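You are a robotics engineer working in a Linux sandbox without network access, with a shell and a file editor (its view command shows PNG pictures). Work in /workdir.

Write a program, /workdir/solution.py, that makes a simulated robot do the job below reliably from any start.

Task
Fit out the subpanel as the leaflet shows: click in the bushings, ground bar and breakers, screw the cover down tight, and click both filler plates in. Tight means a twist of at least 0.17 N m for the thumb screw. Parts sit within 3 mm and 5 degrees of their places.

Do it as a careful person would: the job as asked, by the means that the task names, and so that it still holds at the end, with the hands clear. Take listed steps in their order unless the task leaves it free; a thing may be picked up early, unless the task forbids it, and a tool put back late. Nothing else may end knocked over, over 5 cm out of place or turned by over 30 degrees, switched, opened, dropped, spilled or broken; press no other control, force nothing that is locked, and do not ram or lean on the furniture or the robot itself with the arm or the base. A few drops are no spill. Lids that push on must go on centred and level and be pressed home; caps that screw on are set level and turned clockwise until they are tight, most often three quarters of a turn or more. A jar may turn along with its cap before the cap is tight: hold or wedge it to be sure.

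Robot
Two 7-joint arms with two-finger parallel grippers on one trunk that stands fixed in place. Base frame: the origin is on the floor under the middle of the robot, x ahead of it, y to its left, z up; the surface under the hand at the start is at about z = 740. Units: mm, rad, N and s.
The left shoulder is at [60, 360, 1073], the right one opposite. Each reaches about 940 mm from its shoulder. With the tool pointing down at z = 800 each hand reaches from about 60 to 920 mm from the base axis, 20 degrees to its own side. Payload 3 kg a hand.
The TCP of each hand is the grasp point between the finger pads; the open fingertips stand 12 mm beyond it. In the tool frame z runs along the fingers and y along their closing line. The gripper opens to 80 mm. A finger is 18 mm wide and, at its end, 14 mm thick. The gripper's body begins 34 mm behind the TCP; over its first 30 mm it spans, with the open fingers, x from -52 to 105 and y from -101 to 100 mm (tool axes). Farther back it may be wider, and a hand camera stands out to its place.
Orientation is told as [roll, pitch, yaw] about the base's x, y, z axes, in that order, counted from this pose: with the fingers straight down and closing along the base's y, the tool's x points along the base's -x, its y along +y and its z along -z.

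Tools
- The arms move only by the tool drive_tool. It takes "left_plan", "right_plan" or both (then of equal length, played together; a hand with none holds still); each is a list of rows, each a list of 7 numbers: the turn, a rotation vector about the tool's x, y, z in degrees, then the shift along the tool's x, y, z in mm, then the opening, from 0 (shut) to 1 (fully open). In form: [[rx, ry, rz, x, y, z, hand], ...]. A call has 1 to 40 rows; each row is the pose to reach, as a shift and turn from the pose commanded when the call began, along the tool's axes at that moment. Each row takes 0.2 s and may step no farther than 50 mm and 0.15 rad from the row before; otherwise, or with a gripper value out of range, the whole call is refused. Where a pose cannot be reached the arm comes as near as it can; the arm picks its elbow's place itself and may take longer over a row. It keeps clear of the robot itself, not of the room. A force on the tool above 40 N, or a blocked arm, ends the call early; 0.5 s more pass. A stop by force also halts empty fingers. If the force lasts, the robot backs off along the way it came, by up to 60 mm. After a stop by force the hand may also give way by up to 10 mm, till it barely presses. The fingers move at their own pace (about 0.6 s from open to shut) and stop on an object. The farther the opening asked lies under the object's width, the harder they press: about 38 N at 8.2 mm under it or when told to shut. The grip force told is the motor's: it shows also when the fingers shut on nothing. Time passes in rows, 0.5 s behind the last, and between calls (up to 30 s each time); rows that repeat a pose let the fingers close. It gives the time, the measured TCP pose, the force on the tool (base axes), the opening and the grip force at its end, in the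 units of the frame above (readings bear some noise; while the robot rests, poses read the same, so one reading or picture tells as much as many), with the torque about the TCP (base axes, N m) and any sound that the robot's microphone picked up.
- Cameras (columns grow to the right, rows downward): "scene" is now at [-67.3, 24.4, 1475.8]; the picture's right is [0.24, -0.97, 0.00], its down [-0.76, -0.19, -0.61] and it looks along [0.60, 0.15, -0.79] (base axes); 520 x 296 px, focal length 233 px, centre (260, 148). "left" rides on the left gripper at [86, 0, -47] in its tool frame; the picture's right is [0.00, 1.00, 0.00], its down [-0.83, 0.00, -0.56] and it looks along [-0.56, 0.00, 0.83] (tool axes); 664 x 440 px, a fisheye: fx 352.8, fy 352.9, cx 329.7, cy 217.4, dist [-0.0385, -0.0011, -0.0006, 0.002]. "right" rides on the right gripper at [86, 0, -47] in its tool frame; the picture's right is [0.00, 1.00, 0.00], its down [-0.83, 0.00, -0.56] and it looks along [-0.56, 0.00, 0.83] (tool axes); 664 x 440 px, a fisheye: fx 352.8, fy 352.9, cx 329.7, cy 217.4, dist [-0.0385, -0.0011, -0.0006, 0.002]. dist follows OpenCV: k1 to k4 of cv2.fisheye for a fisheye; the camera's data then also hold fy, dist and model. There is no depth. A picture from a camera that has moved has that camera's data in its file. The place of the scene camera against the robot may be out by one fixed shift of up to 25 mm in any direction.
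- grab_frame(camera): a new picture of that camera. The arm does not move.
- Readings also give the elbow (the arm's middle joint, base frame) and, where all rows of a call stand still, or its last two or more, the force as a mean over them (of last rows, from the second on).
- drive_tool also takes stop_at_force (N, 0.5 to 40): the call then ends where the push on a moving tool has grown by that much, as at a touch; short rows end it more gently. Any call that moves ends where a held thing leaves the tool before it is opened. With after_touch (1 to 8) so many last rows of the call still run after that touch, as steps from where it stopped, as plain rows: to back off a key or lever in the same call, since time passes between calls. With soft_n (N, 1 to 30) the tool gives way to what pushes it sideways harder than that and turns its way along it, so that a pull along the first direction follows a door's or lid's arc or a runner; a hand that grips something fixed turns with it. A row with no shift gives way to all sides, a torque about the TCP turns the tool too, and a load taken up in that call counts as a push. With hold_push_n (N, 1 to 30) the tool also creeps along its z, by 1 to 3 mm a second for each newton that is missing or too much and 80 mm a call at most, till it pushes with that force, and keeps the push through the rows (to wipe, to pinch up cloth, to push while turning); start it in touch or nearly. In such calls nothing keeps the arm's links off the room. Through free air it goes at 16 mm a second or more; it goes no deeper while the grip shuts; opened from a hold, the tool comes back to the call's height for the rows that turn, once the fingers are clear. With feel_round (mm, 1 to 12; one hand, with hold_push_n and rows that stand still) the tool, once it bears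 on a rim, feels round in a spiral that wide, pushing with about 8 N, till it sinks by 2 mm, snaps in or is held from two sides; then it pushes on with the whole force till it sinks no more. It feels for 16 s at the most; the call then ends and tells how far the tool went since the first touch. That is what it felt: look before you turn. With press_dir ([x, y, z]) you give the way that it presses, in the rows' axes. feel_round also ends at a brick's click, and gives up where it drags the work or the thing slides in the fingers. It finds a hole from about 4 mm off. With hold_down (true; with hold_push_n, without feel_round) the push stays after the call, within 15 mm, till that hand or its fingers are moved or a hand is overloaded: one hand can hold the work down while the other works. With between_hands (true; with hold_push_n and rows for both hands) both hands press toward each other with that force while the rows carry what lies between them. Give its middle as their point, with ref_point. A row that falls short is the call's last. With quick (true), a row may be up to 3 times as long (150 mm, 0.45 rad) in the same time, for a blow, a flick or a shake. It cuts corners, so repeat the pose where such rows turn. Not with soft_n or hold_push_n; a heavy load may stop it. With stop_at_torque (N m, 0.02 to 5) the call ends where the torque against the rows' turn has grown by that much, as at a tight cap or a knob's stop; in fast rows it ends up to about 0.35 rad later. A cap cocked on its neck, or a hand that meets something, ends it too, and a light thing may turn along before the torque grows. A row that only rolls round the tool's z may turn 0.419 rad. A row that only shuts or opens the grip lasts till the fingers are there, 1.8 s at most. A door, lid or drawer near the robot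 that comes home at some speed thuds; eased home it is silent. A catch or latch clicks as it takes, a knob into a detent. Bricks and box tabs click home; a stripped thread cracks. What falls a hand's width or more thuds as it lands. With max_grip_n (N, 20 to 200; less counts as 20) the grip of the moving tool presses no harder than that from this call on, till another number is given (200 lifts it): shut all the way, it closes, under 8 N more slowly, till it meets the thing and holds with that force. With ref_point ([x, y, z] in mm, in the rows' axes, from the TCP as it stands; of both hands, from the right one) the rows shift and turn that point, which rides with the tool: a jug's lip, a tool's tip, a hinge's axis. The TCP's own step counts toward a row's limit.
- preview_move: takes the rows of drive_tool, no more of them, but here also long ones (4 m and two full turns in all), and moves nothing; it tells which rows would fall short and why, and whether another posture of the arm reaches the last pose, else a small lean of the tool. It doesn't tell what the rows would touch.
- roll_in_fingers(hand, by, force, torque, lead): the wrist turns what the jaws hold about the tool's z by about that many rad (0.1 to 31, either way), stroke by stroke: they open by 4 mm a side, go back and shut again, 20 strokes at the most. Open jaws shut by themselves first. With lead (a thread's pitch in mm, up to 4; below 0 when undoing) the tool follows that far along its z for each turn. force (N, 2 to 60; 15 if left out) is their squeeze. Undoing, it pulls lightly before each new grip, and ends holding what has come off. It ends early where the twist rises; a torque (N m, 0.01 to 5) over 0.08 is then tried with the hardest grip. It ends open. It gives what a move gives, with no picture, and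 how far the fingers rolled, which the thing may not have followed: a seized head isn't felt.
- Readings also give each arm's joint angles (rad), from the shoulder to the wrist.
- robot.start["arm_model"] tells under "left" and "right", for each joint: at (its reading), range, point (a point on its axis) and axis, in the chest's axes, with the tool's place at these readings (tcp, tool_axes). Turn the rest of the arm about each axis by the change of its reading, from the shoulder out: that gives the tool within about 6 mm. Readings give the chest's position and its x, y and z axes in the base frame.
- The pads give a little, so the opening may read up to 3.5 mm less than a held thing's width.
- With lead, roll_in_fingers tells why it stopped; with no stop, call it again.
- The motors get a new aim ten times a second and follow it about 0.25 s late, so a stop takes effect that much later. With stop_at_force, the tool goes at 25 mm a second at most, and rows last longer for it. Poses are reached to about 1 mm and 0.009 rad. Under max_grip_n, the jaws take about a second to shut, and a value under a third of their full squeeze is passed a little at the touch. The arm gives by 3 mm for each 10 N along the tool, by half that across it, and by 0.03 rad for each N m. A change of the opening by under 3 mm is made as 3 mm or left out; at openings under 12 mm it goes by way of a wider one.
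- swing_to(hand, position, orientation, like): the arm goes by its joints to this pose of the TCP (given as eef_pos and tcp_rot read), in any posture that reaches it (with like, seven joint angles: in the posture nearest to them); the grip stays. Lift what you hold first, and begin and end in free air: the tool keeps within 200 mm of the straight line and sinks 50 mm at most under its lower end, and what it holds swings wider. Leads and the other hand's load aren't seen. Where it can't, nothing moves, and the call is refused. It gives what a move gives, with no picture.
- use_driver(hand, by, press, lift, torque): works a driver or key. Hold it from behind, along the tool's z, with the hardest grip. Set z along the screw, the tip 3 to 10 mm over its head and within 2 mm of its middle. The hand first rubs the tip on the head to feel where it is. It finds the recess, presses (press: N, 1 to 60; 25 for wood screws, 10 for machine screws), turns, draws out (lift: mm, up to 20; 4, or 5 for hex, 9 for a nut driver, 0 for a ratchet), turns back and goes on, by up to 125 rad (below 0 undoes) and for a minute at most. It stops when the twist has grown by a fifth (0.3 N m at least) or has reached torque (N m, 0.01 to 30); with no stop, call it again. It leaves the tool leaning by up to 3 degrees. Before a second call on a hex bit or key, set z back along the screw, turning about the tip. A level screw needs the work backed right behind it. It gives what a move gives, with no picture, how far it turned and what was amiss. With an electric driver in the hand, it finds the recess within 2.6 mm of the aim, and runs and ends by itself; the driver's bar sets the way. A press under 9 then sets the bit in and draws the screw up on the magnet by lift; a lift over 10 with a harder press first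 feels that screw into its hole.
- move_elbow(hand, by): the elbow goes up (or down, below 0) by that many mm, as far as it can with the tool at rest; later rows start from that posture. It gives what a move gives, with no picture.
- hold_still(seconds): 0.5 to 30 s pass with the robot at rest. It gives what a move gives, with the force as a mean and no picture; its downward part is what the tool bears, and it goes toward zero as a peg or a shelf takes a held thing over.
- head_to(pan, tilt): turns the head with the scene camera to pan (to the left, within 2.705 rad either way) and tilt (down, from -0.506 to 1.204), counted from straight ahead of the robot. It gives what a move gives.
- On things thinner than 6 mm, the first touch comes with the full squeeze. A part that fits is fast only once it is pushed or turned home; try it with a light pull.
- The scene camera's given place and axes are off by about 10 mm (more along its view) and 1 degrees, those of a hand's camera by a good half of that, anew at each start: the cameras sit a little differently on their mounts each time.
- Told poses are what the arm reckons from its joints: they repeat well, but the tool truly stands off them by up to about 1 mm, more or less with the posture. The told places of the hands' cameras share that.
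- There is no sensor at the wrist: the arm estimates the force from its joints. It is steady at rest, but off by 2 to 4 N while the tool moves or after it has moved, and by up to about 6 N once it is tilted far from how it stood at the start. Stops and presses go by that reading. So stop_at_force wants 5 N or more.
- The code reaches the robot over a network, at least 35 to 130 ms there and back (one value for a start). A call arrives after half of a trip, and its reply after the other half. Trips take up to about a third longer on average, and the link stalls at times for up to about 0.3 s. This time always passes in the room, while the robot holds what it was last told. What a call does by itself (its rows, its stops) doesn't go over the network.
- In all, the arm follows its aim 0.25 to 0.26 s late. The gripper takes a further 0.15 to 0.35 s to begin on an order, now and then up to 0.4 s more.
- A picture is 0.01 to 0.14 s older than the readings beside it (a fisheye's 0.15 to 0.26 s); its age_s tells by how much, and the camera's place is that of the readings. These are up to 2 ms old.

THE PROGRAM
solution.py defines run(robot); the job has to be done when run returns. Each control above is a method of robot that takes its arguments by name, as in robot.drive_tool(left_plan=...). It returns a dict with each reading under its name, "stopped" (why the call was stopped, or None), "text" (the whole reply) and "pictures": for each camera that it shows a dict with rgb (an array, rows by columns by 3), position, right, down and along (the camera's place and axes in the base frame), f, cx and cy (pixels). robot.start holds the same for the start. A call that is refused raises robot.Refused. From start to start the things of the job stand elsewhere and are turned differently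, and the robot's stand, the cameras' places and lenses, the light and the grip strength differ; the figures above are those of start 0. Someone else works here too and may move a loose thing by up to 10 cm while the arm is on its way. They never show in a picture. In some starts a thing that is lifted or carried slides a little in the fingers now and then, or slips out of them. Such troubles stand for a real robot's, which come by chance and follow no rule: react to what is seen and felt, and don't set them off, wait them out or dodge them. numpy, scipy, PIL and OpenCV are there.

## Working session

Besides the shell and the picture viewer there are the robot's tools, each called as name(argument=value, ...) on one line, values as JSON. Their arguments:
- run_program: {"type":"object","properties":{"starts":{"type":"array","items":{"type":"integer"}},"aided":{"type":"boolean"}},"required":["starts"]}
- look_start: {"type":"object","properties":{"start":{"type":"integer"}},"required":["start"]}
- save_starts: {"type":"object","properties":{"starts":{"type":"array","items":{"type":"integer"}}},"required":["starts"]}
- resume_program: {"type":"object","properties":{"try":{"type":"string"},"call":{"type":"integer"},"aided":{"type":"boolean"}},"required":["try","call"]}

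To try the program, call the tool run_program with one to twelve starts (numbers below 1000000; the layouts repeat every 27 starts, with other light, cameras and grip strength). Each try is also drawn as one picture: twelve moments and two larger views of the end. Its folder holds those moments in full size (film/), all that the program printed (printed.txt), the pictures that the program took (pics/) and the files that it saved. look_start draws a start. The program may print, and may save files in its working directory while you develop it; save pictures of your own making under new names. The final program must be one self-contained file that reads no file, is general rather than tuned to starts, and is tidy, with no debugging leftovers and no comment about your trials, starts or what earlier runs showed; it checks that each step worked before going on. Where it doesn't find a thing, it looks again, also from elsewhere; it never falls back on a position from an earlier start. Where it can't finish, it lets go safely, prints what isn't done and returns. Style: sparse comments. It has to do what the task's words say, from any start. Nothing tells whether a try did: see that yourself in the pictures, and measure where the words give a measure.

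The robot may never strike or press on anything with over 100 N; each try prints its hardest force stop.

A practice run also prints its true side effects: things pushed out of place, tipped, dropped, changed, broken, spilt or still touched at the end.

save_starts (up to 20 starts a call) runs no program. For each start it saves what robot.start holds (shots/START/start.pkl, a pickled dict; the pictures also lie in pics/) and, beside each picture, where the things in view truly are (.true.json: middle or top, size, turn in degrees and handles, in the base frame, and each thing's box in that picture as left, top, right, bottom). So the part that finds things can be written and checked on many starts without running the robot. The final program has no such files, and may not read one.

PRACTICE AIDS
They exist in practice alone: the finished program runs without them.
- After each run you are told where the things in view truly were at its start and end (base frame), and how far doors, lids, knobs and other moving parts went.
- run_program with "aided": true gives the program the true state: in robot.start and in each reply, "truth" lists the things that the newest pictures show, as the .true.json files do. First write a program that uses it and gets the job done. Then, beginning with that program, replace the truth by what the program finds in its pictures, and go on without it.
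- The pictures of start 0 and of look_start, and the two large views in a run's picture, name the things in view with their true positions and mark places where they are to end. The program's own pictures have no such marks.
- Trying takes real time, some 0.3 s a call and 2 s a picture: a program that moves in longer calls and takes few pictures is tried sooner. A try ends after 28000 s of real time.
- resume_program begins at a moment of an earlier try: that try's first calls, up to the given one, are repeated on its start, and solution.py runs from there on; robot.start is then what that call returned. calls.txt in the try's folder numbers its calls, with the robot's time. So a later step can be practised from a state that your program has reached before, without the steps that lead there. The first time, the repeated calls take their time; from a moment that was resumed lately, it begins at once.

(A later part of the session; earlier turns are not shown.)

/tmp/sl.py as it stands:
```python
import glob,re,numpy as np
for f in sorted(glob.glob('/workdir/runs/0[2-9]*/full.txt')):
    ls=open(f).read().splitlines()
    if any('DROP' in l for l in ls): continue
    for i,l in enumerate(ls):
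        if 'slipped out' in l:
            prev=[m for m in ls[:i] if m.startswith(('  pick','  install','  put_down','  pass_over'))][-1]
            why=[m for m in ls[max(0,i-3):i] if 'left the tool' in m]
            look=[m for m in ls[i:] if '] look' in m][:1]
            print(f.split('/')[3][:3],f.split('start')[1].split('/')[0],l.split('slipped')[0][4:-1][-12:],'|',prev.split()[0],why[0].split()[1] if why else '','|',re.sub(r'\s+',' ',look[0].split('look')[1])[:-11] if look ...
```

```bash
cd /workdir && sed -n 1,600p src/c_vision.py | sed -n '1,130p;290,600p'
```

```text
# ---------------------------------------------------------------- pictures

CAMERA = pose(Rotation.from_matrix([[0, -0.8272, -0.562], [1, 0, 0], [0, -0.562, 0.8272]]).as_matrix(), (86, 0, -47))


def sample(image, pixels):
    rows = np.asarray(pixels, np.float32).reshape(-1, pixels.shape[-2] if pixels.ndim > 2 else 1, 2)
    values = cv2.remap(image, rows, None, cv2.INTER_LINEAR)
    return values.reshape(pixels.shape[:-1] + image.shape[2:])


def grow(mask, radius):
    disc = cv2.getStructuringElement(cv2.MORPH_ELLIPSE, (2 * abs(radius) + 1,) * 2)
    return (cv2.dilate if radius > 0 else cv2.erode)(mask.astype(np.uint8), disc) > 0


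class View:
    """A hand camera's fisheye picture, its place, and which pixels look like what."""

    def __init__(self, picture, tool, gap, mount, gains=1.0):
        self.rgb = np.asarray(picture["rgb"])
        axes = Rotation.from_matrix(np.c_[picture["right"], picture["down"], picture["along"]])
        self.told = pose(axes.as_matrix(), picture["position"])
        self.focal = np.array([picture["f"], picture["fy"]])
        self.centre = np.array([picture["cx"], picture["cy"]])
        self.dist = np.array(picture["dist"])
        self.tool, self.gap, self.plain = tool, gap, np.False_
        self.mount(mount)
        self.balance(gains)

    def balance(self, gains):
        self.rgb = np.rint(self.rgb * gains).clip(0, 255).astype(np.uint8)
        self.classify()

    def mount(self, correction):
        self.T = self.told @ twist(correction)
        self.eye = self.T[:3, 3]

    def stretch(self, angle):
        k, a2 = self.dist, angle * angle
        return 1 + a2 * (k[0] + a2 * (k[1] + a2 * (k[2] + a2 * k[3])))

    def project(self, points):
        q = (points - self.eye) @ self.T[:3, :3]
        r = np.hypot(q[..., 0], q[..., 1]) + 1e-9
        angle = np.minimum(np.arctan2(r, q[..., 2]), 1.6)
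        return q[..., :2] * (angle * self.stretch(angle) / r)[..., None] * self.focal + self.centre

    def on_plane(self, pixels, z):
        d = (pixels - self.centre) / self.focal
        angle = seen = np.hypot(d[:, 0], d[:, 1]) + 1e-9
        for _ in range(6):
            angle = seen / self.stretch(angle)
        rays = np.c_[d * (np.sin(angle) / seen)[:, None], np.cos(angle)] @ self.T[:3, :3].T
        return self.eye + rays * ((z - self.eye[2]) / rays[:, 2:])

    def cover(self, solids, T):
        """The pixels that the solids take up."""
        mask = np.zeros(self.rgb.shape[:2], np.uint8)
        for solid in solids:
            pixels = self.project(apply(T, np.vstack([solid.corners, solid.edges[::2, 0]])))
            cv2.fillConvexPoly(mask, cv2.convexHull((pixels * 8).astype(np.int32)), 1, shift=3)
        return mask > 0

    def classify(self):
        image = cv2.GaussianBlur(self.rgb.astype(np.float32), (0, 0), 0.7)
        rows, columns = np.indices(image.shape[:2])
        self.valid = np.hypot(columns - self.centre[0], rows - self.centre[1]) < 1.02 * self.focal[0]
        self.valid[:2] = self.valid[-2:] = self.valid[:, :2] = self.valid[:, -2:] = False
        self.valid &= ~grow(self.cover(finger_solids(round(self.gap)), self.tool), 14)
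        r, g, b = np.moveaxis(image, 2, 0)
        total = r + g + b
        warmth = (r - b) / (total + 10)
        yellowness = (2 * g - r - b) / (total + 10)
        brown = self.valid & (warmth > 0.09) & (warmth < 0.3) & (np.abs(yellowness) < 0.07)
        usual, tint, self.level = 0.17, 0.0, 330.0
        if brown.sum() > 3000:
            usual, tint, self.level = (np.median(values[brown]) for values in (warmth, yellowness, total))
        self.brown = self.level / 3 * (1 + np.array([1.55, 0, -1.55]) * usual + np.array([-0.5, 1, -0.5]) * tint)
        warm = warmth > usual - 0.07 + np.clip(0.55 - total / self.level, 0, 0.3) * 0.4
        toggle = (warmth > usual + 0.12) | warm & (yellowness > tint + 0.06) & (total > 0.6 * self.level)
        toggle |= (chroma(image) > 0.3) & ((g > 1.15 * r) | (b > 1.25 * r))
        toggle |= warm & grow(grow(grow(grow(toggle, -1), 1), 5), -5)
        self.looks = {
            "table": warm & ~toggle,
            "bare": grow(warm & ~toggle, -1),
            "brownish": (warmth > usual - 0.08) & ~toggle,
            "toggle": toggle,
            "dark": ~warm & ~toggle & (total < 0.7 * self.level),
            "pale": ~warm & ((total > 0.7 * self.level) & ~toggle | (g > 1.1 * r) & (g > 1.1 * b)),
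            "grey": ~warm,
        }
        for mask in self.looks.values():
            mask &= self.valid
        self.image = image * (330 / self.level)

    def against(self, ground, things, look):
        """A copy in which the plain parts of the cover or of the box's inside pass for table."""
        body = ground.shape.body
        level = apply(ground.T, body[0].corners)[:, 2].max()
        details = self.cover([s for s in body if s.look != "plain" and (s.look != "pale" or look == "pale")], ground.T)
        for thing in things:
            if thing is not ground and (thing.middle - self.eye) @ self.T[:3, 2] > 30:
                details |= self.cover([s for s in thing.shape.solids
                                       if apply(thing.T, s.corners)[:, 2].max() > level], thing.T)
        plain = self.cover(body[:1], ground.T) & ~grow(details, 2) & self.valid
        if plain.sum() < 500:
            return self
        total = self.image.sum(2)
        usual = np.median(total[plain])
        weight = (usual + 160 - total) / 120 if look == "pale" else (total / usual - 0.42) / 0.35
        metal = grow(np.hypot(*np.gradient(total)) > 0.05 * usual, 1) & ~grow(grow(total < 0.5 * usual, -2), 6)
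        weight = (weight.clip(0, 1) * plain * ~self.looks["toggle"] * ~(metal & (look == "dark")))[..., None]
        view = copy.copy(self)
        view.rgb = self.rgb + weight * (self.brown - self.rgb)
        view.plain = self.plain | plain
        view.classify()
        return view


def white_balance(views):
    """Gains for red, green and blue that give the table, which fills most of the views, its usual brown."""
    colours = np.log(np.vstack([view.image[view.valid][::50] for view in views]) + 1)
    colours -= colours[:, 1:2]
    table = np.median(colours, axis=0)
    for spread in (0.2, 0.1, 0.1):
        table = np.median(colours[np.linalg.norm(colours - table, axis=1) < spread], axis=0)
    return np.exp((0.24, 0, -0.29) - table)
        A, steady = np.c_[A, pixel], np.pad(steady * 0.3, (0, 1)) + np.diag([0] * len(steady) + [30])
        step = np.zeros(A.shape[1])
        for scale in (1, 0.7, 0.5, 0.35, 0.35):
            weight = 1 / (1 + ((gap - A @ step) / (scale * max(reach * 0.6, 1.2))) ** 2) ** 2 / (0.3 + pixel) ** 2
            step = np.linalg.solve(A.T @ (A * weight[:, None]) + steady, A.T @ (weight * gap))
        T = about(middle, twist(freedom @ step[:-1])) @ T
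        share = np.sum(np.abs(gap - A @ step) < 0.5 + 0.7 * pixel) / np.sum(1 - 0.8 * rows[:, 8])
    return T, share


def agreement(shape, T, taken):
    """How much of the views a shape explains that nothing else does (mm² a view), which share
    of its pixels that is, and which share shows bare table."""
    sums = np.zeros(4)
    solids = shape.shown(T)
    main = [s for s in solids if s.look == shape.look]
    for view, other in taken.items():
        eye = apply(inv(T), view.eye)
        masks = {shape.look: view.cover(main, T)}
        for solid in solids:
            if solid.look != shape.look:
                mask = view.cover([solid], T)
                if solid.look != "hole" and hidden_by(main, eye, solid.corners).mean() > 0.7:
                    mask &= ~masks[shape.look]
                masks[shape.look] &= ~mask
                masks[solid.look] = mask | masks.get(solid.look, False)
        area = (np.linalg.norm(eye - shape.middle) / view.focal[0]) ** 2
        for look, mask in masks.items():
            if look != "hole":
                at = np.flatnonzero(mask & view.valid)
                free = ~other.flat[at]
                stress = 3 if look == "toggle" else 1
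                sums += area * stress * np.array([len(at), free.sum(), (view.looks[look].flat[at] & free).sum(),
                                                  (view.looks["bare"].flat[at] & free).sum()])
    whole, free, new, bare = sums
    free = 0.75 * free + 0.25 * whole + 1e-6
    return (new - 2 * bare) / max(len(taken), 1), new / free, bare / free


def taken_by(things, views):
    """For each view, the pixels that the things take up."""
    taken = {view: np.zeros(view.valid.shape, bool) for view in views}
    for view, thing in itertools.product(views, things):
        way = thing.middle - view.eye
        if way @ view.T[:3, 2] > 0.2 * np.linalg.norm(way):
            taken[view] |= view.cover(thing.shape.solids, thing.T)
    return {view: grow(mask, 2) & ~view.plain for view, mask in taken.items()}


def views_of(taken, thing, most=7):
    """The nearest of the views that look down on a thing and have much of it clear."""
    points, merit = apply(thing.T, thing.shape.skin[::5]), {}
    for view, other in taken.items():
        way = view.eye - thing.middle
        if np.hypot(*way[:2]) < 1.5 * way[2]:
            clear = sample((view.valid & ~other).view(np.uint8), view.project(points)).mean()
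            if clear > 0.3:
                merit[view] = clear / np.linalg.norm(way)
    return {view: taken[view] for view in sorted(merit, key=merit.get, reverse=True)[:most]}


def badge_score(shape, T, taken):
    """How strongly the views show the badge's colour where this pose puts it, and on how much ground."""
    points, facing, measure = shape.badge
    total = weights = 1e-9
    for view, other in taken.items():
        eye, pixels = apply(inv(T), view.eye), view.project(apply(T, points))
        weight = (sample((view.valid & ~other).view(np.uint8), pixels) > 0) * (300 / np.linalg.norm(eye)) ** 2
        weight *= ~hidden_by([s for s in shape.solids if s.look != "grey"], eye, points)
        if facing is not None:
            weight *= np.clip(unit(eye - points) @ facing - 0.15, 0, 1)
        total, weights = total + weight @ measure(sample(view.image, pixels)), weights + weight.sum()
    return total / weights, weights / len(points)


def toggle_colour(thing, views):
    """The name of a breaker's toggle colour, or None if too little of it shows."""
    toggle = [s for s in thing.shape.solids if s.look == "toggle"]
    pixels = np.vstack([view.image[view.cover(toggle, thing.T) & grow(view.looks["toggle"], -1)] for view in views])
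    if len(pixels) < 8:
        return None
    r, g, b = np.median(pixels / pixels.sum(1, keepdims=True), axis=0)
    if b > max(r, g):
        return "blue"
    if g > 1.15 * r:
        return "green"
    if thing.shape is WIDE:
        return "orange"
    return "red" if g - b < 0.35 * (r - b) else "yellow"


def inspect(thing, taken):
    """Settles what an outline leaves open: which way round a thing lies, and a breaker's colour."""
    shape = thing.shape
    if shape.round and abs(thing.T[2, 2]) < 0.9:
        thing.T = thing.T @ turn(Z, -np.arctan2(thing.T[2, 0], thing.T[2, 1]))
    foot = apply(thing.T, shape.corners)[:, 2].min()
    for flip in shape.flips:
        other = shape.settled(thing.T @ flip, foot)
        if abs(other[2, 3] - (thing.T @ flip)[2, 3]) < 2.5:
            (now, ground), (then, other_ground) = (badge_score(shape, T, taken) for T in (thing.T, other))
            if other_ground > 0.05 and then > (now + 0.02 if ground > 0.05 else 0.2):
                thing.T = other
            elif ground > 0.05 > other_ground and now < 0.05 and shape is BAR:
                thing.T = other
    if shape in (NARROW, WIDE):
        thing.colour = toggle_colour(thing, taken) or thing.colour


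# ---------------------------------------------------------------- finding things

def votes(views, points, masks):
    """For points in space: the weight of the views that show them (first mask), and the share with each
    further mask set."""
    sums = 0
    for view in views:
        way = view.eye - points
        steep = np.hypot(way[..., 0], way[..., 1]) < 1.5 * way[..., 2]
        layers = np.dstack(masks(view)).astype(np.float32)
        weight = steep * 300 / np.linalg.norm(way, axis=-1)
        sums = sums + sample(layers * layers[..., :1], view.project(points)) * weight[..., None]
    return sums[..., 0], *np.moveaxis(sums[..., 1:] / (sums[..., :1] + 0.2), -1, 0)


LEVELS = {"dark": (4, 13, 25, 45), "grey": (4, 13, 25, 45), "pale": (5, 9.5, 13.5, 21)}


@functools.lru_cache(None)
def templates(shape, cell):
    """For each way of resting: the poses at the origin, their sections at the levels, and the same with a rim."""
    n = int(shape.radius / cell) + 4
    cells = np.stack([Grid((-n * cell,) * 2, (n * cell,) * 2, cell).points(z) for z in LEVELS[shape.look]], axis=2)
    sets = []
    for rest in shape.rests:
        points = apply(inv(rest), cells)
        depth = shape.depth(points)
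        inside = (depth < 0).astype(np.float32)
        for solid in shape.solids:
            if solid.look in ("toggle", "hole"):
                inside[solid.depth(points) < 0.5] = 0
        rimmed = inside - np.float32(0.25) * ((depth > 0.7 * cell) & (depth < 2.2 * cell))
        yaws = np.arange(0, 360, 360 if shape.round and abs(rest[2, 2]) > 0.9 else 10 if shape.radius < 55 else 5)
        warps = [cv2.getRotationMatrix2D((n, n), float(yaw), 1) for yaw in yaws]
        sets.append(([turn(Z, yaw * DEG) @ rest for yaw in yaws],
                     *([cv2.warpAffine(layers, M, (2 * n + 1,) * 2) for M in warps] for layers in (inside, rimmed))))
    return n, sets


def candidates(shape, evidence, grid, window):
    """Resting poses, within a window of the grid, in which the shape fills what the views leave uncarved."""
    n, sets = templates(shape, grid.cell)
    rows, columns = window
    crop = np.pad(evidence, ((n, n), (n, n), (0, 0)))[rows.start:rows.stop + 2 * n, columns.start:columns.stop + 2 * n]
    found = []
    for poses, insides, rimmed in sets:
        volume = insides[0].sum()
        if evidence[window].clip(0).sum() < 0.3 * volume:
            continue
        scores = np.array([cv2.matchTemplate(crop, kernel, cv2.TM_CCORR) for kernel in rimmed])
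        least = (0.2 if shape is BAR else 0.4) * volume
        tops = (scores == ndimage.maximum_filter(scores, (5, 7, 7), mode="wrap")) & (scores > least)
        for k, i, j in np.argwhere(tops):
            if (crop[i:i + 2 * n + 1, j:j + 2 * n + 1] * insides[k]).sum() > 0.4 * least:
                T = shift(*grid.place(rows.start + i, columns.start + j), TABLE_Z) @ poses[k]
                found.append((scores[k, i, j], Thing(shape, T)))
    return found


def detect(views, grid, shapes, known, allowed):
    """The things of these shapes that rest on the grid's part of the table, besides the known ones."""
    taken = taken_by(known, views)
    options, things = [], []
    for look in sorted({shape.look for shape in shapes}):
        layers = []
        for z in LEVELS[look]:
            _, bare, alike = votes(views, grid.points(TABLE_Z + z),
                                   lambda view: (view.valid & ~taken[view], view.looks["table"], view.looks[look]))
            carved = (1.5 if look == "pale" else 3) * np.clip(2.5 * bare - 0.15, 0, 1)
            layers.append(np.minimum(1, 2.2 * alike) * allowed - carved)
        evidence = np.dstack(layers).astype(np.float32)
        blobs = ndimage.label(grow(grow(evidence[..., :3].max(2) > 0.45, -1), 4))[0]
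        for window, shape in itertools.product(ndimage.find_objects(blobs), shapes):
            options += candidates(shape, evidence, grid, window) if shape.look == look else []
    options.sort(key=lambda option: -option[0])

    def accept(thing):
        if agreement(thing.shape, thing.T, views_of(taken, thing))[1] > 0.45:
            if not any(thing.overlaps(other) for other in known + things):
                things.append(thing)
                for view, mask in taken_by([thing], views).items():
                    taken[view] |= mask
                options[:] = [c for c in options if thing.depth(c[1].middle) > 0]

    doubtful = []
    while options:
        top, first = options[0]
        rivals = [c for c in options if c[0] > 0.45 * top
                  and np.linalg.norm((c[1].middle - first.middle)[:2]) < 0.6 * first.shape.radius][:16]
        options[:] = [c for c in options if c not in rivals]
        seen_in, merits = views_of(taken, first), {}
        for _, thing in rivals if len(seen_in) > 1 else ():
            if agreement(thing.shape, thing.T, dict(list(seen_in.items())[:3]))[1] < 0.3:
                continue
            thing.T, thing.share = fit(thing.shape, thing.T, seen_in, reaches=(2.5 * grid.cell, 1.5 * grid.cell, 1.5))
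            gain, new, bare = agreement(thing.shape, thing.T, seen_in)
            if thing.share > 0.33 and new > 0.45 and bare < 0.17 and grid.read(allowed, thing.middle):
                if not any(thing.overlaps(other) for other in known + things):
                    merits[thing] = gain * thing.share ** 1.5
        if merits and max(merits, key=merits.get).share > 0.5:
            accept(max(merits, key=merits.get))
        else:
            doubtful += merits
    for thing in sorted(doubtful, key=lambda t: -t.share - t.shape.radius / 300):
        accept(thing)
    for thing in things:
        polish(thing, views, known + things)
    return things


def stray_poses(shape, taken, centre, ground):
    """Poses at any tilt in which a shape, lying on the ground's relief, fills what the views leave unexplained."""
    random, clues = np.random.default_rng(0), []
    edges = random.permutation(np.vstack([s.edges[:, 0] for s in shape.solids if s.look not in ("hole", "grey")]))[:160]
    toggle = [np.vstack([s.skin(6), shape.badge[0]]) for s in shape.solids if s.look == "toggle"]
    for view, other in taken.items():
        size = np.linalg.norm(view.eye - centre) / view.focal[0]
        slopes = np.gradient(cv2.GaussianBlur(view.image @ toward_table(shape), (0, 0), 1.2))
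        rim = cv2.Canny(*(np.int16(100 * slope) for slope in slopes[::-1]), 120, 240, L2gradient=True) > 0
        rim &= grow(view.looks[shape.look], 2) & view.valid & ~other & ~grow(view.looks["toggle"], 5)
        for mask, points, count in ((rim, edges, 30),
                                    *((grow(view.looks["toggle"] & ~other, -1), t, 10) for t in toggle)):
            pixels = np.argwhere(mask)[:, ::-1]
            pixels = pixels[np.linalg.norm(pixels - view.project(centre), axis=1) * size < 1.4 * shape.radius + 10]
            clues += [(view, size, points, random.permutation(pixels)[:count])] * (len(pixels) > 5)
    if len(clues) < 3:
        return []
    beyond = {view: ndimage.distance_transform_edt(view.looks["bare"]).astype(np.float32) for view in taken}
    limit = 0.3 * shape.radius
    telling = shape.corners * ((0, 0, 1) if shape.round else 1)

    def rate(poses):
        poses[:, 2, 3] -= ground.clearance(apply(poses, np.vstack([shape.corners, edges])))
        cost = 0
        for view, size, points, pixels in clues:
            drawn = view.project(apply(poses, points))
            missed = np.abs(flat(drawn)[:, :, None] - flat(pixels)).min(1)
            cost += (missed * size).clip(0, limit).sum(1) / 30
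            if points is edges:
                cost += 4 * (sample(beyond[view], drawn) * size).clip(0, limit).mean(1)
        return cost

    poses = np.array([shift(centre + random.normal(0, 0.2 * shape.radius, 3)) @ pose(R) @ shift(-shape.middle)
                      for R in Rotation.random(1500, rng=random).as_matrix()])
    for scale, count in zip((1, 0.8, 0.6, 0.4, 0.3, 0.2, 0), (60, 40, 25, 16, 12, 10, 8)):
        best = []
        for T in poses[np.argsort(rate(poses))]:
            if len(best) < count and all(np.abs(apply(T - U, telling)).max() > limit * (1 + 2 * shape.round)
                                         for U in best):
                best.append(T)
        poses = np.array([about(apply(T, shape.middle), twist(step)) @ T for T in best for step in scale * np.vstack(
            [np.zeros(6), random.normal(0, [0.25] * 3 + [0.2 * shape.radius] * 3, (600 // count, 6))])])
    return best


def detect_stray(views, grid, shape, known, allowed, ground):
    """A thing of this shape that leans, or lies on something, or None."""
    taken, merits = taken_by(known, views), {}
    floor = ndimage.gaussian_filter(ground.grid.read(ground.heights, grid.points(0)), 1.5)
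    points = grid.points(TABLE_Z) + (floor + min(0.4 * shape.radius, 15))[..., None] * Z
    _, bare, alike = votes(views, points,
                           lambda view: (view.valid, view.looks["table"], view.looks[shape.look] & ~taken[view]))
    evidence = ndimage.gaussian_filter((alike - bare).clip(0) * allowed, 0.3 * shape.radius / grid.cell)
    for _ in range(2):
        centre, likely = points[np.unravel_index(evidence.argmax(), grid.shape)], evidence.max() > 0.06
        evidence[np.linalg.norm((points - centre)[..., :2], axis=2) < 1.5 * shape.radius] = 0
        seen_in = views_of(taken, Thing(shape, shift(centre - shape.middle)))
        for T in stray_poses(shape, seen_in, centre, ground) if likely and len(seen_in) > 2 else ():
            T, share = fit(shape, T, seen_in, FREE, (5, 4, 3, 2, 1.5))
            gain, new, bare = agreement(shape, T, seen_in)
            if share > 0.35 and new > 0.5 and bare < 0.1 and ground.clearance(apply(T, shape.skin)) > -8:
                merits[Thing(shape, T, share=share)] = gain * share ** 1.5
    thing = max(merits, key=merits.get, default=None)
    if thing:
        inspect(thing, views_of(taken, thing))
    return thing


def polish(thing, views, things):
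    """Fits a thing again among its neighbours, and lets it lean or stand higher if the views insist."""
    near = [t for t in things if t is not thing and np.linalg.norm(t.middle - thing.middle) < t.shape.radius + 150]
    seen_in = views_of(taken_by(near, views), thing)
    if not seen_in:
        return
    thing.T, thing.share = fit(thing.shape, thing.T, seen_in, reaches=(3, 1.5))
    if thing.shape in PARTS and thing.share < 0.85:
        T, share = fit(thing.shape, thing.T, seen_in, FREE, (5, 4, 3, 2, 1.5))
        moved = apply(T, thing.shape.corners)[:, 2] - apply(thing.T, thing.shape.corners)[:, 2]
        if share > thing.share + 0.12 and moved.max() > 2.5 and moved.min() > -2.5:
            thing.T, thing.share = T, share
    inspect(thing, seen_in)
```

```bash
cd /workdir && cat /tmp/s2.py /tmp/t.py; sed -n 80,120p hooks.py; python /tmp/sl.py | tail -60
```

```text
exec(open('/tmp/t.py').read())
def case(run,call,a,b,p,drop):
    L=log(run); ks=[k for k,e in enumerate([e for e in L if e['kind']=='state']) if e['calls']<call]
    sc,arms,groups,L=state(run,ks[-1])
    if drop is not None: sc.loose.remove(min(sc.loose,key=lambda t:np.linalg.norm(t.middle[:2]-drop)))
    before=list(sc.loose); vs=[view(L,n) for n in range(a,b+1)]; sc.find_parts(vs,np.array(p,float))
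    print(run,sc.lacking(),[(t.name,t.T[:3,2].round(2),t.middle.round(1),round(t.share,2)) for t in sc.loose if t not in before])
    return sc,vs
if __name__=='__main__':
  case('039_start127',900,63,67,(723,174,813),(615,-143))
  _fit=fit
  def fit(shape,T,taken,freedom=PLANAR,reaches=(6,3,1.5)):
    r=_fit(shape,T,taken,freedom,reaches)
    if freedom is FREE: print('  fit',shape.name,T[:3,2].round(2),r[0][:3,2].round(2),apply(r[0],shape.middle).round(1),round(r[1],2),np.round(agreement(shape,r[0],taken),2),np.round(badge_score(shape,r[0],taken),2) if shape.badge else '')
    return r
  case('039_start127',900,63,67,(723,174,813),(615,-143))
  case('030_start19',185,34,38,(695,7,880),(796,-245))
  case('030_start19',400,61,65,(695,57,880),(370,8))
exec(open('/tmp/p.py').read().split("if __name__")[0]); exec(open('/workdir/lg.py').read().split('\n',1)[1].split('if __name__')[0])
def state(t,k=-1):
    L=log(t); d=[e for e in L if e['kind']=='state'][k]; s=int(t.split('start')[1])
    r=Fake(); r.start=pickle.load(open(f'shots/{s%27}/start.pkl','rb')); arms=[Arm(r,'left',Ear()),Arm(r,'right',Ear())]
    sc=Scene(); sc.box,sc.loose,sc.fitted=mk(d['box']),[mk(p) for p in d['loose']],[mk(p) for p in d['fitted']]
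    sc.fixed=Relief(TABLE,d['fixed']); sc.open=np.unpackbits(d['open'])[:sc.open.size].reshape(TABLE.shape)>0
    keep=sum(d['groups'],[]); groups=[g for g in ([s for s in g if s.place+s.name in keep] for g in seats()) if g]
    return sc,arms,groups,L
    print('END call', STATE['calls'], 't', STATE['time'], 'wall', round(time.time() - STATE['t0']), 'caught', job.ear.caught, 'MB', __import__('resource').getrusage(0).ru_maxrss // 1024)
    pickle.dump(LOG, open('log.pkl', 'wb'))

_print = print
def print(*a, **k):
    import io
    b = io.StringIO(); _print(*a, file=b); line = b.getvalue(); open('full.txt', 'a').write(line)
    if not line.startswith(('  ', '==')) or line.startswith('  File'): _print(f'{STATE["calls"]}', line, end='')
028 90 bushing | install swing_to |  [] [ 471.2 -420.2 894.3]
028 90 bushing | install swing_to |  [] [ 805.5 -150.1 926.5]
028 93 bushing | install swing_to |  [] [ 736.1 -232.3 905.8]
029 90 llow breaker | pick drive_tool |  [] [ 339.9 -139.2 918.1]
029 90 llow breaker | install drive_tool |  [] [ 470.7 -269.1 920.3]
029 90 llow breaker | put_down swing_to |  [] [ 470.7 -269.1 920.3]
029 90 blue breaker | put_down drive_tool |  [] [370.3 -11.2 881.9]
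029 93 bushing | install swing_to |  [] [ 736.3 -230.5 906.6]
029 93 ground bar | pick drive_tool |  ['yellow breaker'] [462.7 339.8 853.1]
029 93 uble breaker | install swing_to |  ['orange double breaker', 'yellow breaker'] [406.3 85.7 973.5]
031 104 bushing | install swing_to |  [] [383.3 107.4 899.9]
031 104 bushing | pick drive_tool |  [] [372.4 135.3 885.3]
031 104 bushing | put_down swing_to |  ['bushing'] [350.5 -3.4 893.2]
031 104 red breaker | install swing_to |  [] [352.4 -34. 960.9]
031 104 red breaker | pick  |  [] [371.2 131.5 794.2]
031 104 llow breaker | install swing_to |  ['yellow breaker'] [361.8 90. 922.3]
031 104 blue breaker | put_down drive_tool |  ['blue breaker'] [370.4 79.7 845.5]
031 106 bushing | install swing_to |  [] [ 444.2 -241. 896.5]
031 106 uble breaker | install swing_to |  ['orange double breaker'] [309.8 229.4 951.7]
031 107 red breaker | install swing_to |  [] [452.4 130.2 966.2]
031 107 llow breaker | install swing_to |  [] [490.1 195.3 949.7]
031 107 filler plate | install swing_to |  [] [ 446. -167.3 926.9]
031 107 filler plate | pick drive_tool |  [] [372.6 70.2 882.5]
032 112 ground bar | pick drive_tool |  [] [739.4 229.6 837.6]
032 112 uble breaker | put_down swing_to |  [] [380.8 80.5 905.1]
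032 112 uble breaker | put_down drive_tool |  [] [375.5 135.7 798.7]
032 112 blue breaker | put_down drive_tool |  [] [ 368.4 -104.2 880.1]
032 112 red breaker | put_down drive_tool |  [] [ 360.6 -109.9 795.3]
032 112 cover | pick drive_tool |  [] [733.2 456.4 863. ]
035 117 bushing | install swing_to |  [] [ 722.5 -394.3 910.3]
035 117 bushing | pick drive_tool |  [] [ 819.4 -482.5 865.4]
035 117 uble breaker | pick drive_tool |  [] [371.9 38.8 882. ]
035 117 red breaker | pick drive_tool |  [] [368.1 12.1 794.1]
035 117 blue breaker | install swing_to |  [] [ 429.3 -387. 934.5]
035 117 blue breaker | put_down swing_to |  [] [ 412.3 -304.7 843.9]
035 117 thumb screw | pick drive_tool |  [] [759. -49.6 786.1]
036 117 uble breaker | install swing_to |  [] [411.3 -43.8 938.7]
038 117 red breaker | pick drive_tool |  [] [368.6 160.1 882.6]
038 117 llow breaker | pick drive_tool |  [] [ 369.8 -167.2 919.3]
038 119 uble breaker | pick drive_tool |  [] [ 731.4 -217.2 793.9]
039 125 ground bar | pick drive_tool |  [] [780. 221.3 853.3]
039 125 uble breaker | pick drive_tool |  [] [ 679.7 -329.5 795. ]
039 125 uble breaker | pick drive_tool |  [] [ 677.8 -327. 878.5]
039 125 blue breaker | install swing_to |  [] [355.4 102.4 924.3]
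039 125 blue breaker | install swing_to |  [] [413.3 104.9 923.1]
039 130 uble breaker | install swing_to |  [] [399.2 95.5 939.9]
040 131 bushing | pick drive_tool |  [] [771.1 112.5 879.1]
040 131 uble breaker | pick drive_tool |  [] [ 633.6 -254.5 909.2]
040 131 llow breaker | put_down drive_tool |  [] [369.9 32.3 858.1]
040 134 uble breaker | put_down swing_to |  [] [406.7 67.4 893.6]
040 134 blue breaker | install swing_to |  ['blue breaker'] [ 609.6 -150.1 962.4]
040 135 ground bar | install swing_to |  [] [440.1 218. 904.4]
040 135 red breaker | pick drive_tool |  [] [309. -22.1 778.1]
040 154 thumb screw | pick drive_tool |  [] [ 613.8 -151. 863.3]
041 136 blue breaker | pick drive_tool |  [] [ 497.5 -572.3 880.9]
041 136 thumb screw | install swing_to |  [] [718.6 37.9 946.9]
041 139 ground bar | install drive_tool |  [] [517.4 30.8 850.5]
041 139 red breaker | pick drive_tool |  [] [ 368.8 -137.7 794. ]
041 139 blue breaker | pick drive_tool |  [] [ 485.1 -236.2 771.8]
041 140 blue breaker | pick drive_tool |  [] [370.7 42.5 917.9]
```

```bash
cd /workdir && cat runs/042_start141/pics/005_left.json; echo; ls runs/042_start141/pics | grep png | sort -n | tr '\n' ' ' | sed 's/.png//g; s/_left/L/g; s/_right/R/g'; echo; cat lg.py | head -30; sed -n 1,14p /tmp/p.py | cut -c1-220; cat runs/042_start141/printed.txt | head -3
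```

```text
{"position": [370.6, 185.4, 907.7], "right": [1.0, 0.0011, 0.0011], "down": [0.0003, -0.8277, 0.5611], "along": [0.0014, -0.5611, -0.8277], "f": 352.8, "cx": 329.7, "cy": 217.4, "fy": 352.9, "dist": [-0.0385, -0.0011, -0.0006, 0.002], "model": "fisheye", "age_s": 0.225}
000L 000R 000_scene 005L 008L 012L 016L 021L 024L 028L 031L 035L 038L 042L 046L 050L 053L 057L 064R 067R 071R 074R 078R 082R 086R 091R 094R 098R 101R 105R 109R 112R 116R 119R 124R 155R 190R 210R 245R 267L 299L 311L 314L 317L 320L 324L 328L 345R 348R 351R 354R 357R 364L 367L 370L 373L 376L 380L 383L 386L 391R 394R 397R 400R 403R 407R 410R 413R 416R 420R 423R 427R 430R 433R 439L 442L 445L 448L 452L 455L 458L 461L 466R 469R 472R 475R 479R 482R 485R 488R 491R 495R 498R 501R 505R 508R 514L 517L 520L 523L 526L 530L 533L 536L 541R 544R 547R 550R 553R 556R 560R 563R 566R 570R 573R 576R 579R 582R 585R 588R 592R 595R 598R 604L 607L 610L 613L 616L 619L 622L 626L 631R 634R 637R 640R 643R 646R 649R 652R 655R 660R 663R 666R 669R 672R 678L 681L 684L 687L 690L 694L 697L 700L 705R 708R 711R 714R 717R 720R 723R 726R 729R 734R 737R 740R 743R 746R 
exec(open('/tmp/o.py').read())
def log(t):
    f=glob.glob(f'/workdir/runs/{t}*/log.pkl')[0]; L=pickle.load(open(f,'rb')); L[0]['dir']=f[:-8]; return L
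def view(L,n):
    e=[e for e in L if e['kind']=='view' and e['n']==n][0]; T=e['told']
    fs=sorted(glob.glob(L[0]['dir']+'/pics/*.png'),key=lambda f:int(os.path.basename(f).split('_')[0]))[3:]
    return View(dict(rgb=cv2.imdecode(e['png'],1) if 'png' in e else cv2.imread(fs[n-1])[...,::-1],right=T[:3,0],down=T[:3,1],along=T[:3,2],position=T[:3,3],f=e['focal'][0],fy=e['focal'][1],cx=e['centre'][0],cy=e['centre'][1],dist=e['dist']),e['tool'],e['gap'],e['mount'],e.get('gains',1.0))
def fits(L,n): return [e for e in L if e['kind']=='fit' and e['n']==n]
def mk(p): return Thing(SH[p[0]],p[1],p[2],p[3])
def picview(run,name,gap=50):
    import json
    j=json.load(open(f'/workdir/runs/{run}/pics/{name}.json')); j['rgb']=cv2.imread(f'/workdir/runs/{run}/pics/{name}.png')[...,::-1].copy()
    T=pose(Rotation.from_matrix(np.c_[j['right'],j['down'],j['along']]).as_matrix(),j['position'])
    return View(j,T@inv(CAMERA),gap,np.zeros(6))
def classes(v):
    c=np.zeros(v.rgb.shape,np.uint8)
    for k,col in (('table',(60,110,160)),('grey',(150,60,60)),('dark',(70,70,70)),('pale',(255,255,255)),('toggle',(0,0,255))): c[v.looks[k]]=col
    return c[::-1,::-1]
if __name__=='__main__' and len(sys.argv)>2 and sys.argv[0].endswith('lg.py'):
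    L=log(sys.argv[1]); ims=[]
    for n in map(int,sys.argv[2:]):
        v=view(L,n); im=draw(v,[Thing(SH[e['shape']],e['T']) for e in fits(L,n)]); cv2.putText(im,str(n),(5,20),0,0.6,(0,255,255),2); ims.append(im)
    cv2.imwrite('/tmp/a.png',stack([ims[k:k+2] for k in range(0,len(ims),2)]))
exec(open('/tmp/o.py').read())
class Fake: pass
def load(s):
    r=Fake(); r.start=pickle.load(open(f'shots/{s%27}/start.pkl','rb')); arms=[Arm(r,'left',Ear()),Arm(r,'right',Ear())]
    sc=Scene(); ts=dets(s); sc.box=[t for t in ts if t.shape is BOX][0]; sc.loose=[t for t in ts if t.shape is not BOX]
    H,sc.open=pickle.load(open(f'/tmp/fix{s}.pkl','rb')); sc.fixed=Relief(TABLE,H)
    return sc,arms
def tilt(T): return int(np.arccos(np.clip(-T[2,2],-1,1))/DEG)
def simulate(s,sc=None,arms=None):
    if sc is None: sc,arms=load(s)
    log=[]; t0=time.time(); n=0
    for group0 in seats():
        group=list(group0); tries=0
        while group:
the ground bar slipped out of the left hand
not done: ground bar in its clips
not done: orange double breaker in slot 1
```

```bash
cd /workdir && sed -n 130,290p src/c_vision.py | grep -v '^$' | sed -n '1,200p' | grep -n "def \|^[A-Z]" ; sed -n '/^class Shape/,/^def finger_solids/p' src/b_models.py | grep -v '^$' | head -150
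```

```text
4:    def __init__(self, low, high, cell):
8:    def points(self, z):
11:    def place(self, i, j):
13:    def read(self, values, points):
16:def peak(scores):
23:def match_table(views, grid, reach, half=16):
44:def calibrate(views, grid):
49:        def misfit(guess):
62:def hidden_by(solids, eye, points):
69:def outline(shape, T, eye):
92:def toward_table(shape):
95:def find_edges(shape, T, view, reach, taken):
121:PLANAR, FREE = np.eye(6)[:, 2:5], np.eye(6)
122:def fit(shape, T, taken, freedom=PLANAR, reaches=(6, 3, 1.5)):
class Shape:
    name: str
    look: str
    solids: list
    rests: list = ()       # turns that lay it down in other ways than upright
    count: int = 1
    symmetry: int = 1      # like positions in a turn about z
    pinches: list = ()     # where jaws can close on it: middle, closing line and width
    marks: list = ()       # edges of colour on faces that look along z
    flips: list = ()       # turns that keep the outline, but move the badge
    badge: tuple = ()      # points, the way they face, and a measure of their colour
    body: list = ()        # its solids in more detail, beginning with the one that things may fall on
    def __post_init__(self):
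        self.corners = np.vstack([s.corners for s in self.solids])
        self.middle = (self.corners.min(0) + self.corners.max(0)) / 2
        self.radius = np.linalg.norm(self.corners - self.middle, axis=1).max()
        self.round, self.body = self.symmetry > 2, self.body or self.solids
        self.alike = np.array([turn(Z, 2 * np.pi * k / self.symmetry) for k in range(self.symmetry)])
        self.marks = np.array(self.marks, float).reshape(-1, 2, 3)
        self.rests = [self.settled(R @ shift(-self.middle), 0) for R in (np.eye(4), *self.rests)]
    def settled(self, T, z):
        return raised(T, z - apply(T, self.corners)[:, 2].min())
    def depth(self, points):
        return np.min([s.depth(points) for s in self.solids], axis=0)
    def shown(self, T):
        """The solids whose look can be relied on; bare metal mirrors the table, except on top."""
        return [s for s in self.solids if s.look != "mirror" and (s.facing is None or T[2, :3] @ s.facing > 0.6)]
    def skin(self):
        return np.vstack([s.skin(max(5.0, self.radius / 12)) for s in self.solids])
def chroma(colours):
    return 1 - colours.min(-1) / (colours.max(-1) + 12)
def greenness(colours):
    return colours @ [-3, 3, 0] / (colours.sum(-1) + 30)
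def coolness(colours):
    return colours @ [-3, 0, 3] / (colours.sum(-1) + 30)
def brightness(colours):
    return colours.mean(-1) / 255
def breaker_shape(name, half, count):
    solids = [slab(half, 38, (0, 41)), slab(half, 21, (41, 53)), slab(half - 2.5, 4.5, (53, 66), "toggle")]
    pinches = [((0, 0, 48), Y, 42)] + [((0, y, 20.5), Z, 41) for y in (-32, 32)]
    pinches += [((0, y, z), X, 2 * half) for y, z in ((0, 40), (0, 25), (-25, 30), (25, 30))]
    label = np.array([(x * (half - 4), y, 53.3) for x in (-1, 0, 1) for y in (-18, -15, -12, -9)])
    rests = [turn(Y, 90 * DEG), turn(Y, -90 * DEG), turn(X, 90 * DEG), turn(X, -90 * DEG)]
    return Shape(name, "dark", solids, rests, count, pinches=pinches, flips=[turn(Z, np.pi)], badge=(label, Z, chroma))
def bar_shape():
    screws = np.arange(-45, 46, 15)
    solids = [slab(55, 5, (0, 14), "mirror"), *(drum(3.5, (14, 16), "mirror", x, 8) for x in screws),
              slab(55, 5, (13.5, 14), "pale", facing=Z), slab(55, 5, (0, 0.5), "pale", facing=-Z),
              slab(55, (4.5, 5), (0, 14), "pale", facing=Y), slab(55, (-5, -4.5), (0, 14), "pale", facing=-Y)]
    pinches = [((x, 0, 8), line, width) for x in screws for line, width in ((Y, 10), (Z, 16))]
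    return Shape("ground bar", "pale", solids, [turn(X, 90 * DEG), turn(X, np.pi)], 1, 2, pinches,
                 marks=[mark for x in screws for mark in circle(3.5, x, 0, 16.01, 8)],
                 flips=[about((0, 0, 7), turn(X, np.pi))],
                 badge=(np.array([(x, 0, 16.01) for x in screws]), None, greenness))
CORNERS = [(-144, 83), (144, -83), (144, 83), (-144, -83)]
KNOCKOUTS = [(x, 71) for x in (-90, -30, 30, 90)]
SLOTS = np.arange(12) * 19 - 104.5
def box_shape():
    marks = [((x + 9.5, y, 27), Y) for x in SLOTS[[1, 3, 4, 5, 6, 7, 8, 9]] for y in (-52.5, -51, -49.5, -48)]
    marks += [mark for x, y in KNOCKOUTS for mark in circle(11, x, y, 10.5, 16)]
    marks += [mark for x, y in CORNERS for mark in circle(3.5, x, y, 69.01)]
    ears = slab(176, 11, (0, 2.5), "mirror")
    body = [slab(160, 100, (0, 10.5), "plain"), slab(121, 43, (0, 35), "plain"),
            slab(60, (-84, -66), (0, 24), "plain"), ears,
            slab(116, (-56, -43), (0, 27)), *(slab((x * 156, x * 160), 100, (0, 69)) for x in (-1, 1)),
            *(slab(160, (y * 96, y * 100), (0, 69)) for y in (-1, 1)),
            *(slab((x * 129, x * 160), (y * 68, y * 100), (60, 69)) for x in (-1, 1) for y in (-1, 1))]
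    return Shape("box", "grey", [slab(160, 100, (0, 69), "grey", spacing=6), ears], marks=marks, body=body)
def cover_shape():
    slot, handle = slab(114.5, 22, (0, 10), "hole", spacing=9), slab(40, (-52, -38), (10, 38))
    return Shape("cover", "grey", [slab(164, 104, (0, 10), "grey", spacing=6), slot, handle],
                 marks=[mark for x, y in CORNERS for mark in circle(3.5, x, y, 10.01)], flips=[turn(Z, np.pi)],
                 badge=(np.array([(x, y, 10.01) for x in range(-100, 101, 20) for y in (35, 55, 75)]), Z, brightness),
                 body=[slab(164, 104, (0, 10), "plain"), slot, handle, slab(116, (28, 81), (9, 10), "pale")])
NARROW, WIDE = breaker_shape("breaker", 9, 6), breaker_shape("double breaker", 18.5, 2)
BAR, BOX, COVER = bar_shape(), box_shape(), cover_shape()
BUSHING = Shape("bushing", "pale", [drum(13.7, (6, 23), "pale"), drum(10.5, (0, 6), "pale"), drum(7, (0, 23), "hole")],
                [turn(X, np.pi), turn(X, 90 * DEG)], 4, 24, [((0, 0, 15), X, 27.4)])
SCREW = Shape("thumb screw", "dark", [drum(12, (18, 30)), drum(7, (14, 18), "grey", sides=12),
                                      drum(2.5, (0, 14), "grey", sides=8)],
              [turn(X, np.pi), turn(X, 90 * DEG)], 4, 24, [((0, 0, 24), X, 24)],
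              flips=[about((0, 0, 24), turn(Y, np.pi))],
              badge=(np.array([(0, 0, z) for z in (5, 8, 11, 14, 16)]), None, coolness))
FILLER = Shape("filler plate", "dark", [slab(9, 24, (5.5, 7.5)), slab(8.5, 21, (0, 5.5)), slab(2.5, 12, (7.5, 21.5))],
               [turn(Y, 115 * DEG), turn(Y, 85 * DEG), turn(Y, np.pi)], 2, 2,
               [((0, 0, 15), Y, 24), ((0, 0, 15), X, 5), ((0, 0, 5), Y, 48), ((0, 0, 5), X, 18)])
PARTS = [WIDE, NARROW, BAR, BUSHING, SCREW, FILLER]
class Thing:
    def __init__(self, shape, T, colour=None, share=1.0):
        self.shape, self.T, self.colour, self.share = shape, T, colour, share
    @property
    def middle(self):
        return apply(self.T, self.shape.middle)
    @property
    def name(self):
        return f"{self.colour} {self.shape.name}" if self.colour else self.shape.name
    def depth(self, points):
        return self.shape.depth(apply(inv(self.T), points))
    def spans(self, point):
        """Whether a point lies over or in the box or the cover."""
        return np.all(np.abs(apply(inv(self.T), point)[:2]) < (164, 104))
    def overlaps(self, other, by=3.0):
        if np.linalg.norm(self.middle - other.middle) > self.shape.radius + other.shape.radius:
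            return False
        return any(b.depth(apply(a.T, np.vstack([a.shape.skin, a.shape.middle]))).min() < -by
                   for a, b in ((self, other), (other, self)))
# The hand in its tool frame: body, the block behind it, camera, camera stalk and wrist.
HAND = [Solid([(x * half, y * 101, z) for x in (-1, 1) for y in (-1, 1)
               for half, z in ((21, -34), (27, -60), (27, -110))],
              "hand"),
        slab((-52, -20), 17, (-82, -44)), slab((78, 110), 16, (-82, -47)),
        Solid([(x, y, z + dz) for x, z in ((26, -94), (80, -70)) for y in (-12, 12) for dz in (-12, 12)], "hand"),
        drum(45, (-170, -100), sides=12)]
@functools.lru_cache(None)
def finger_solids(gap):
```

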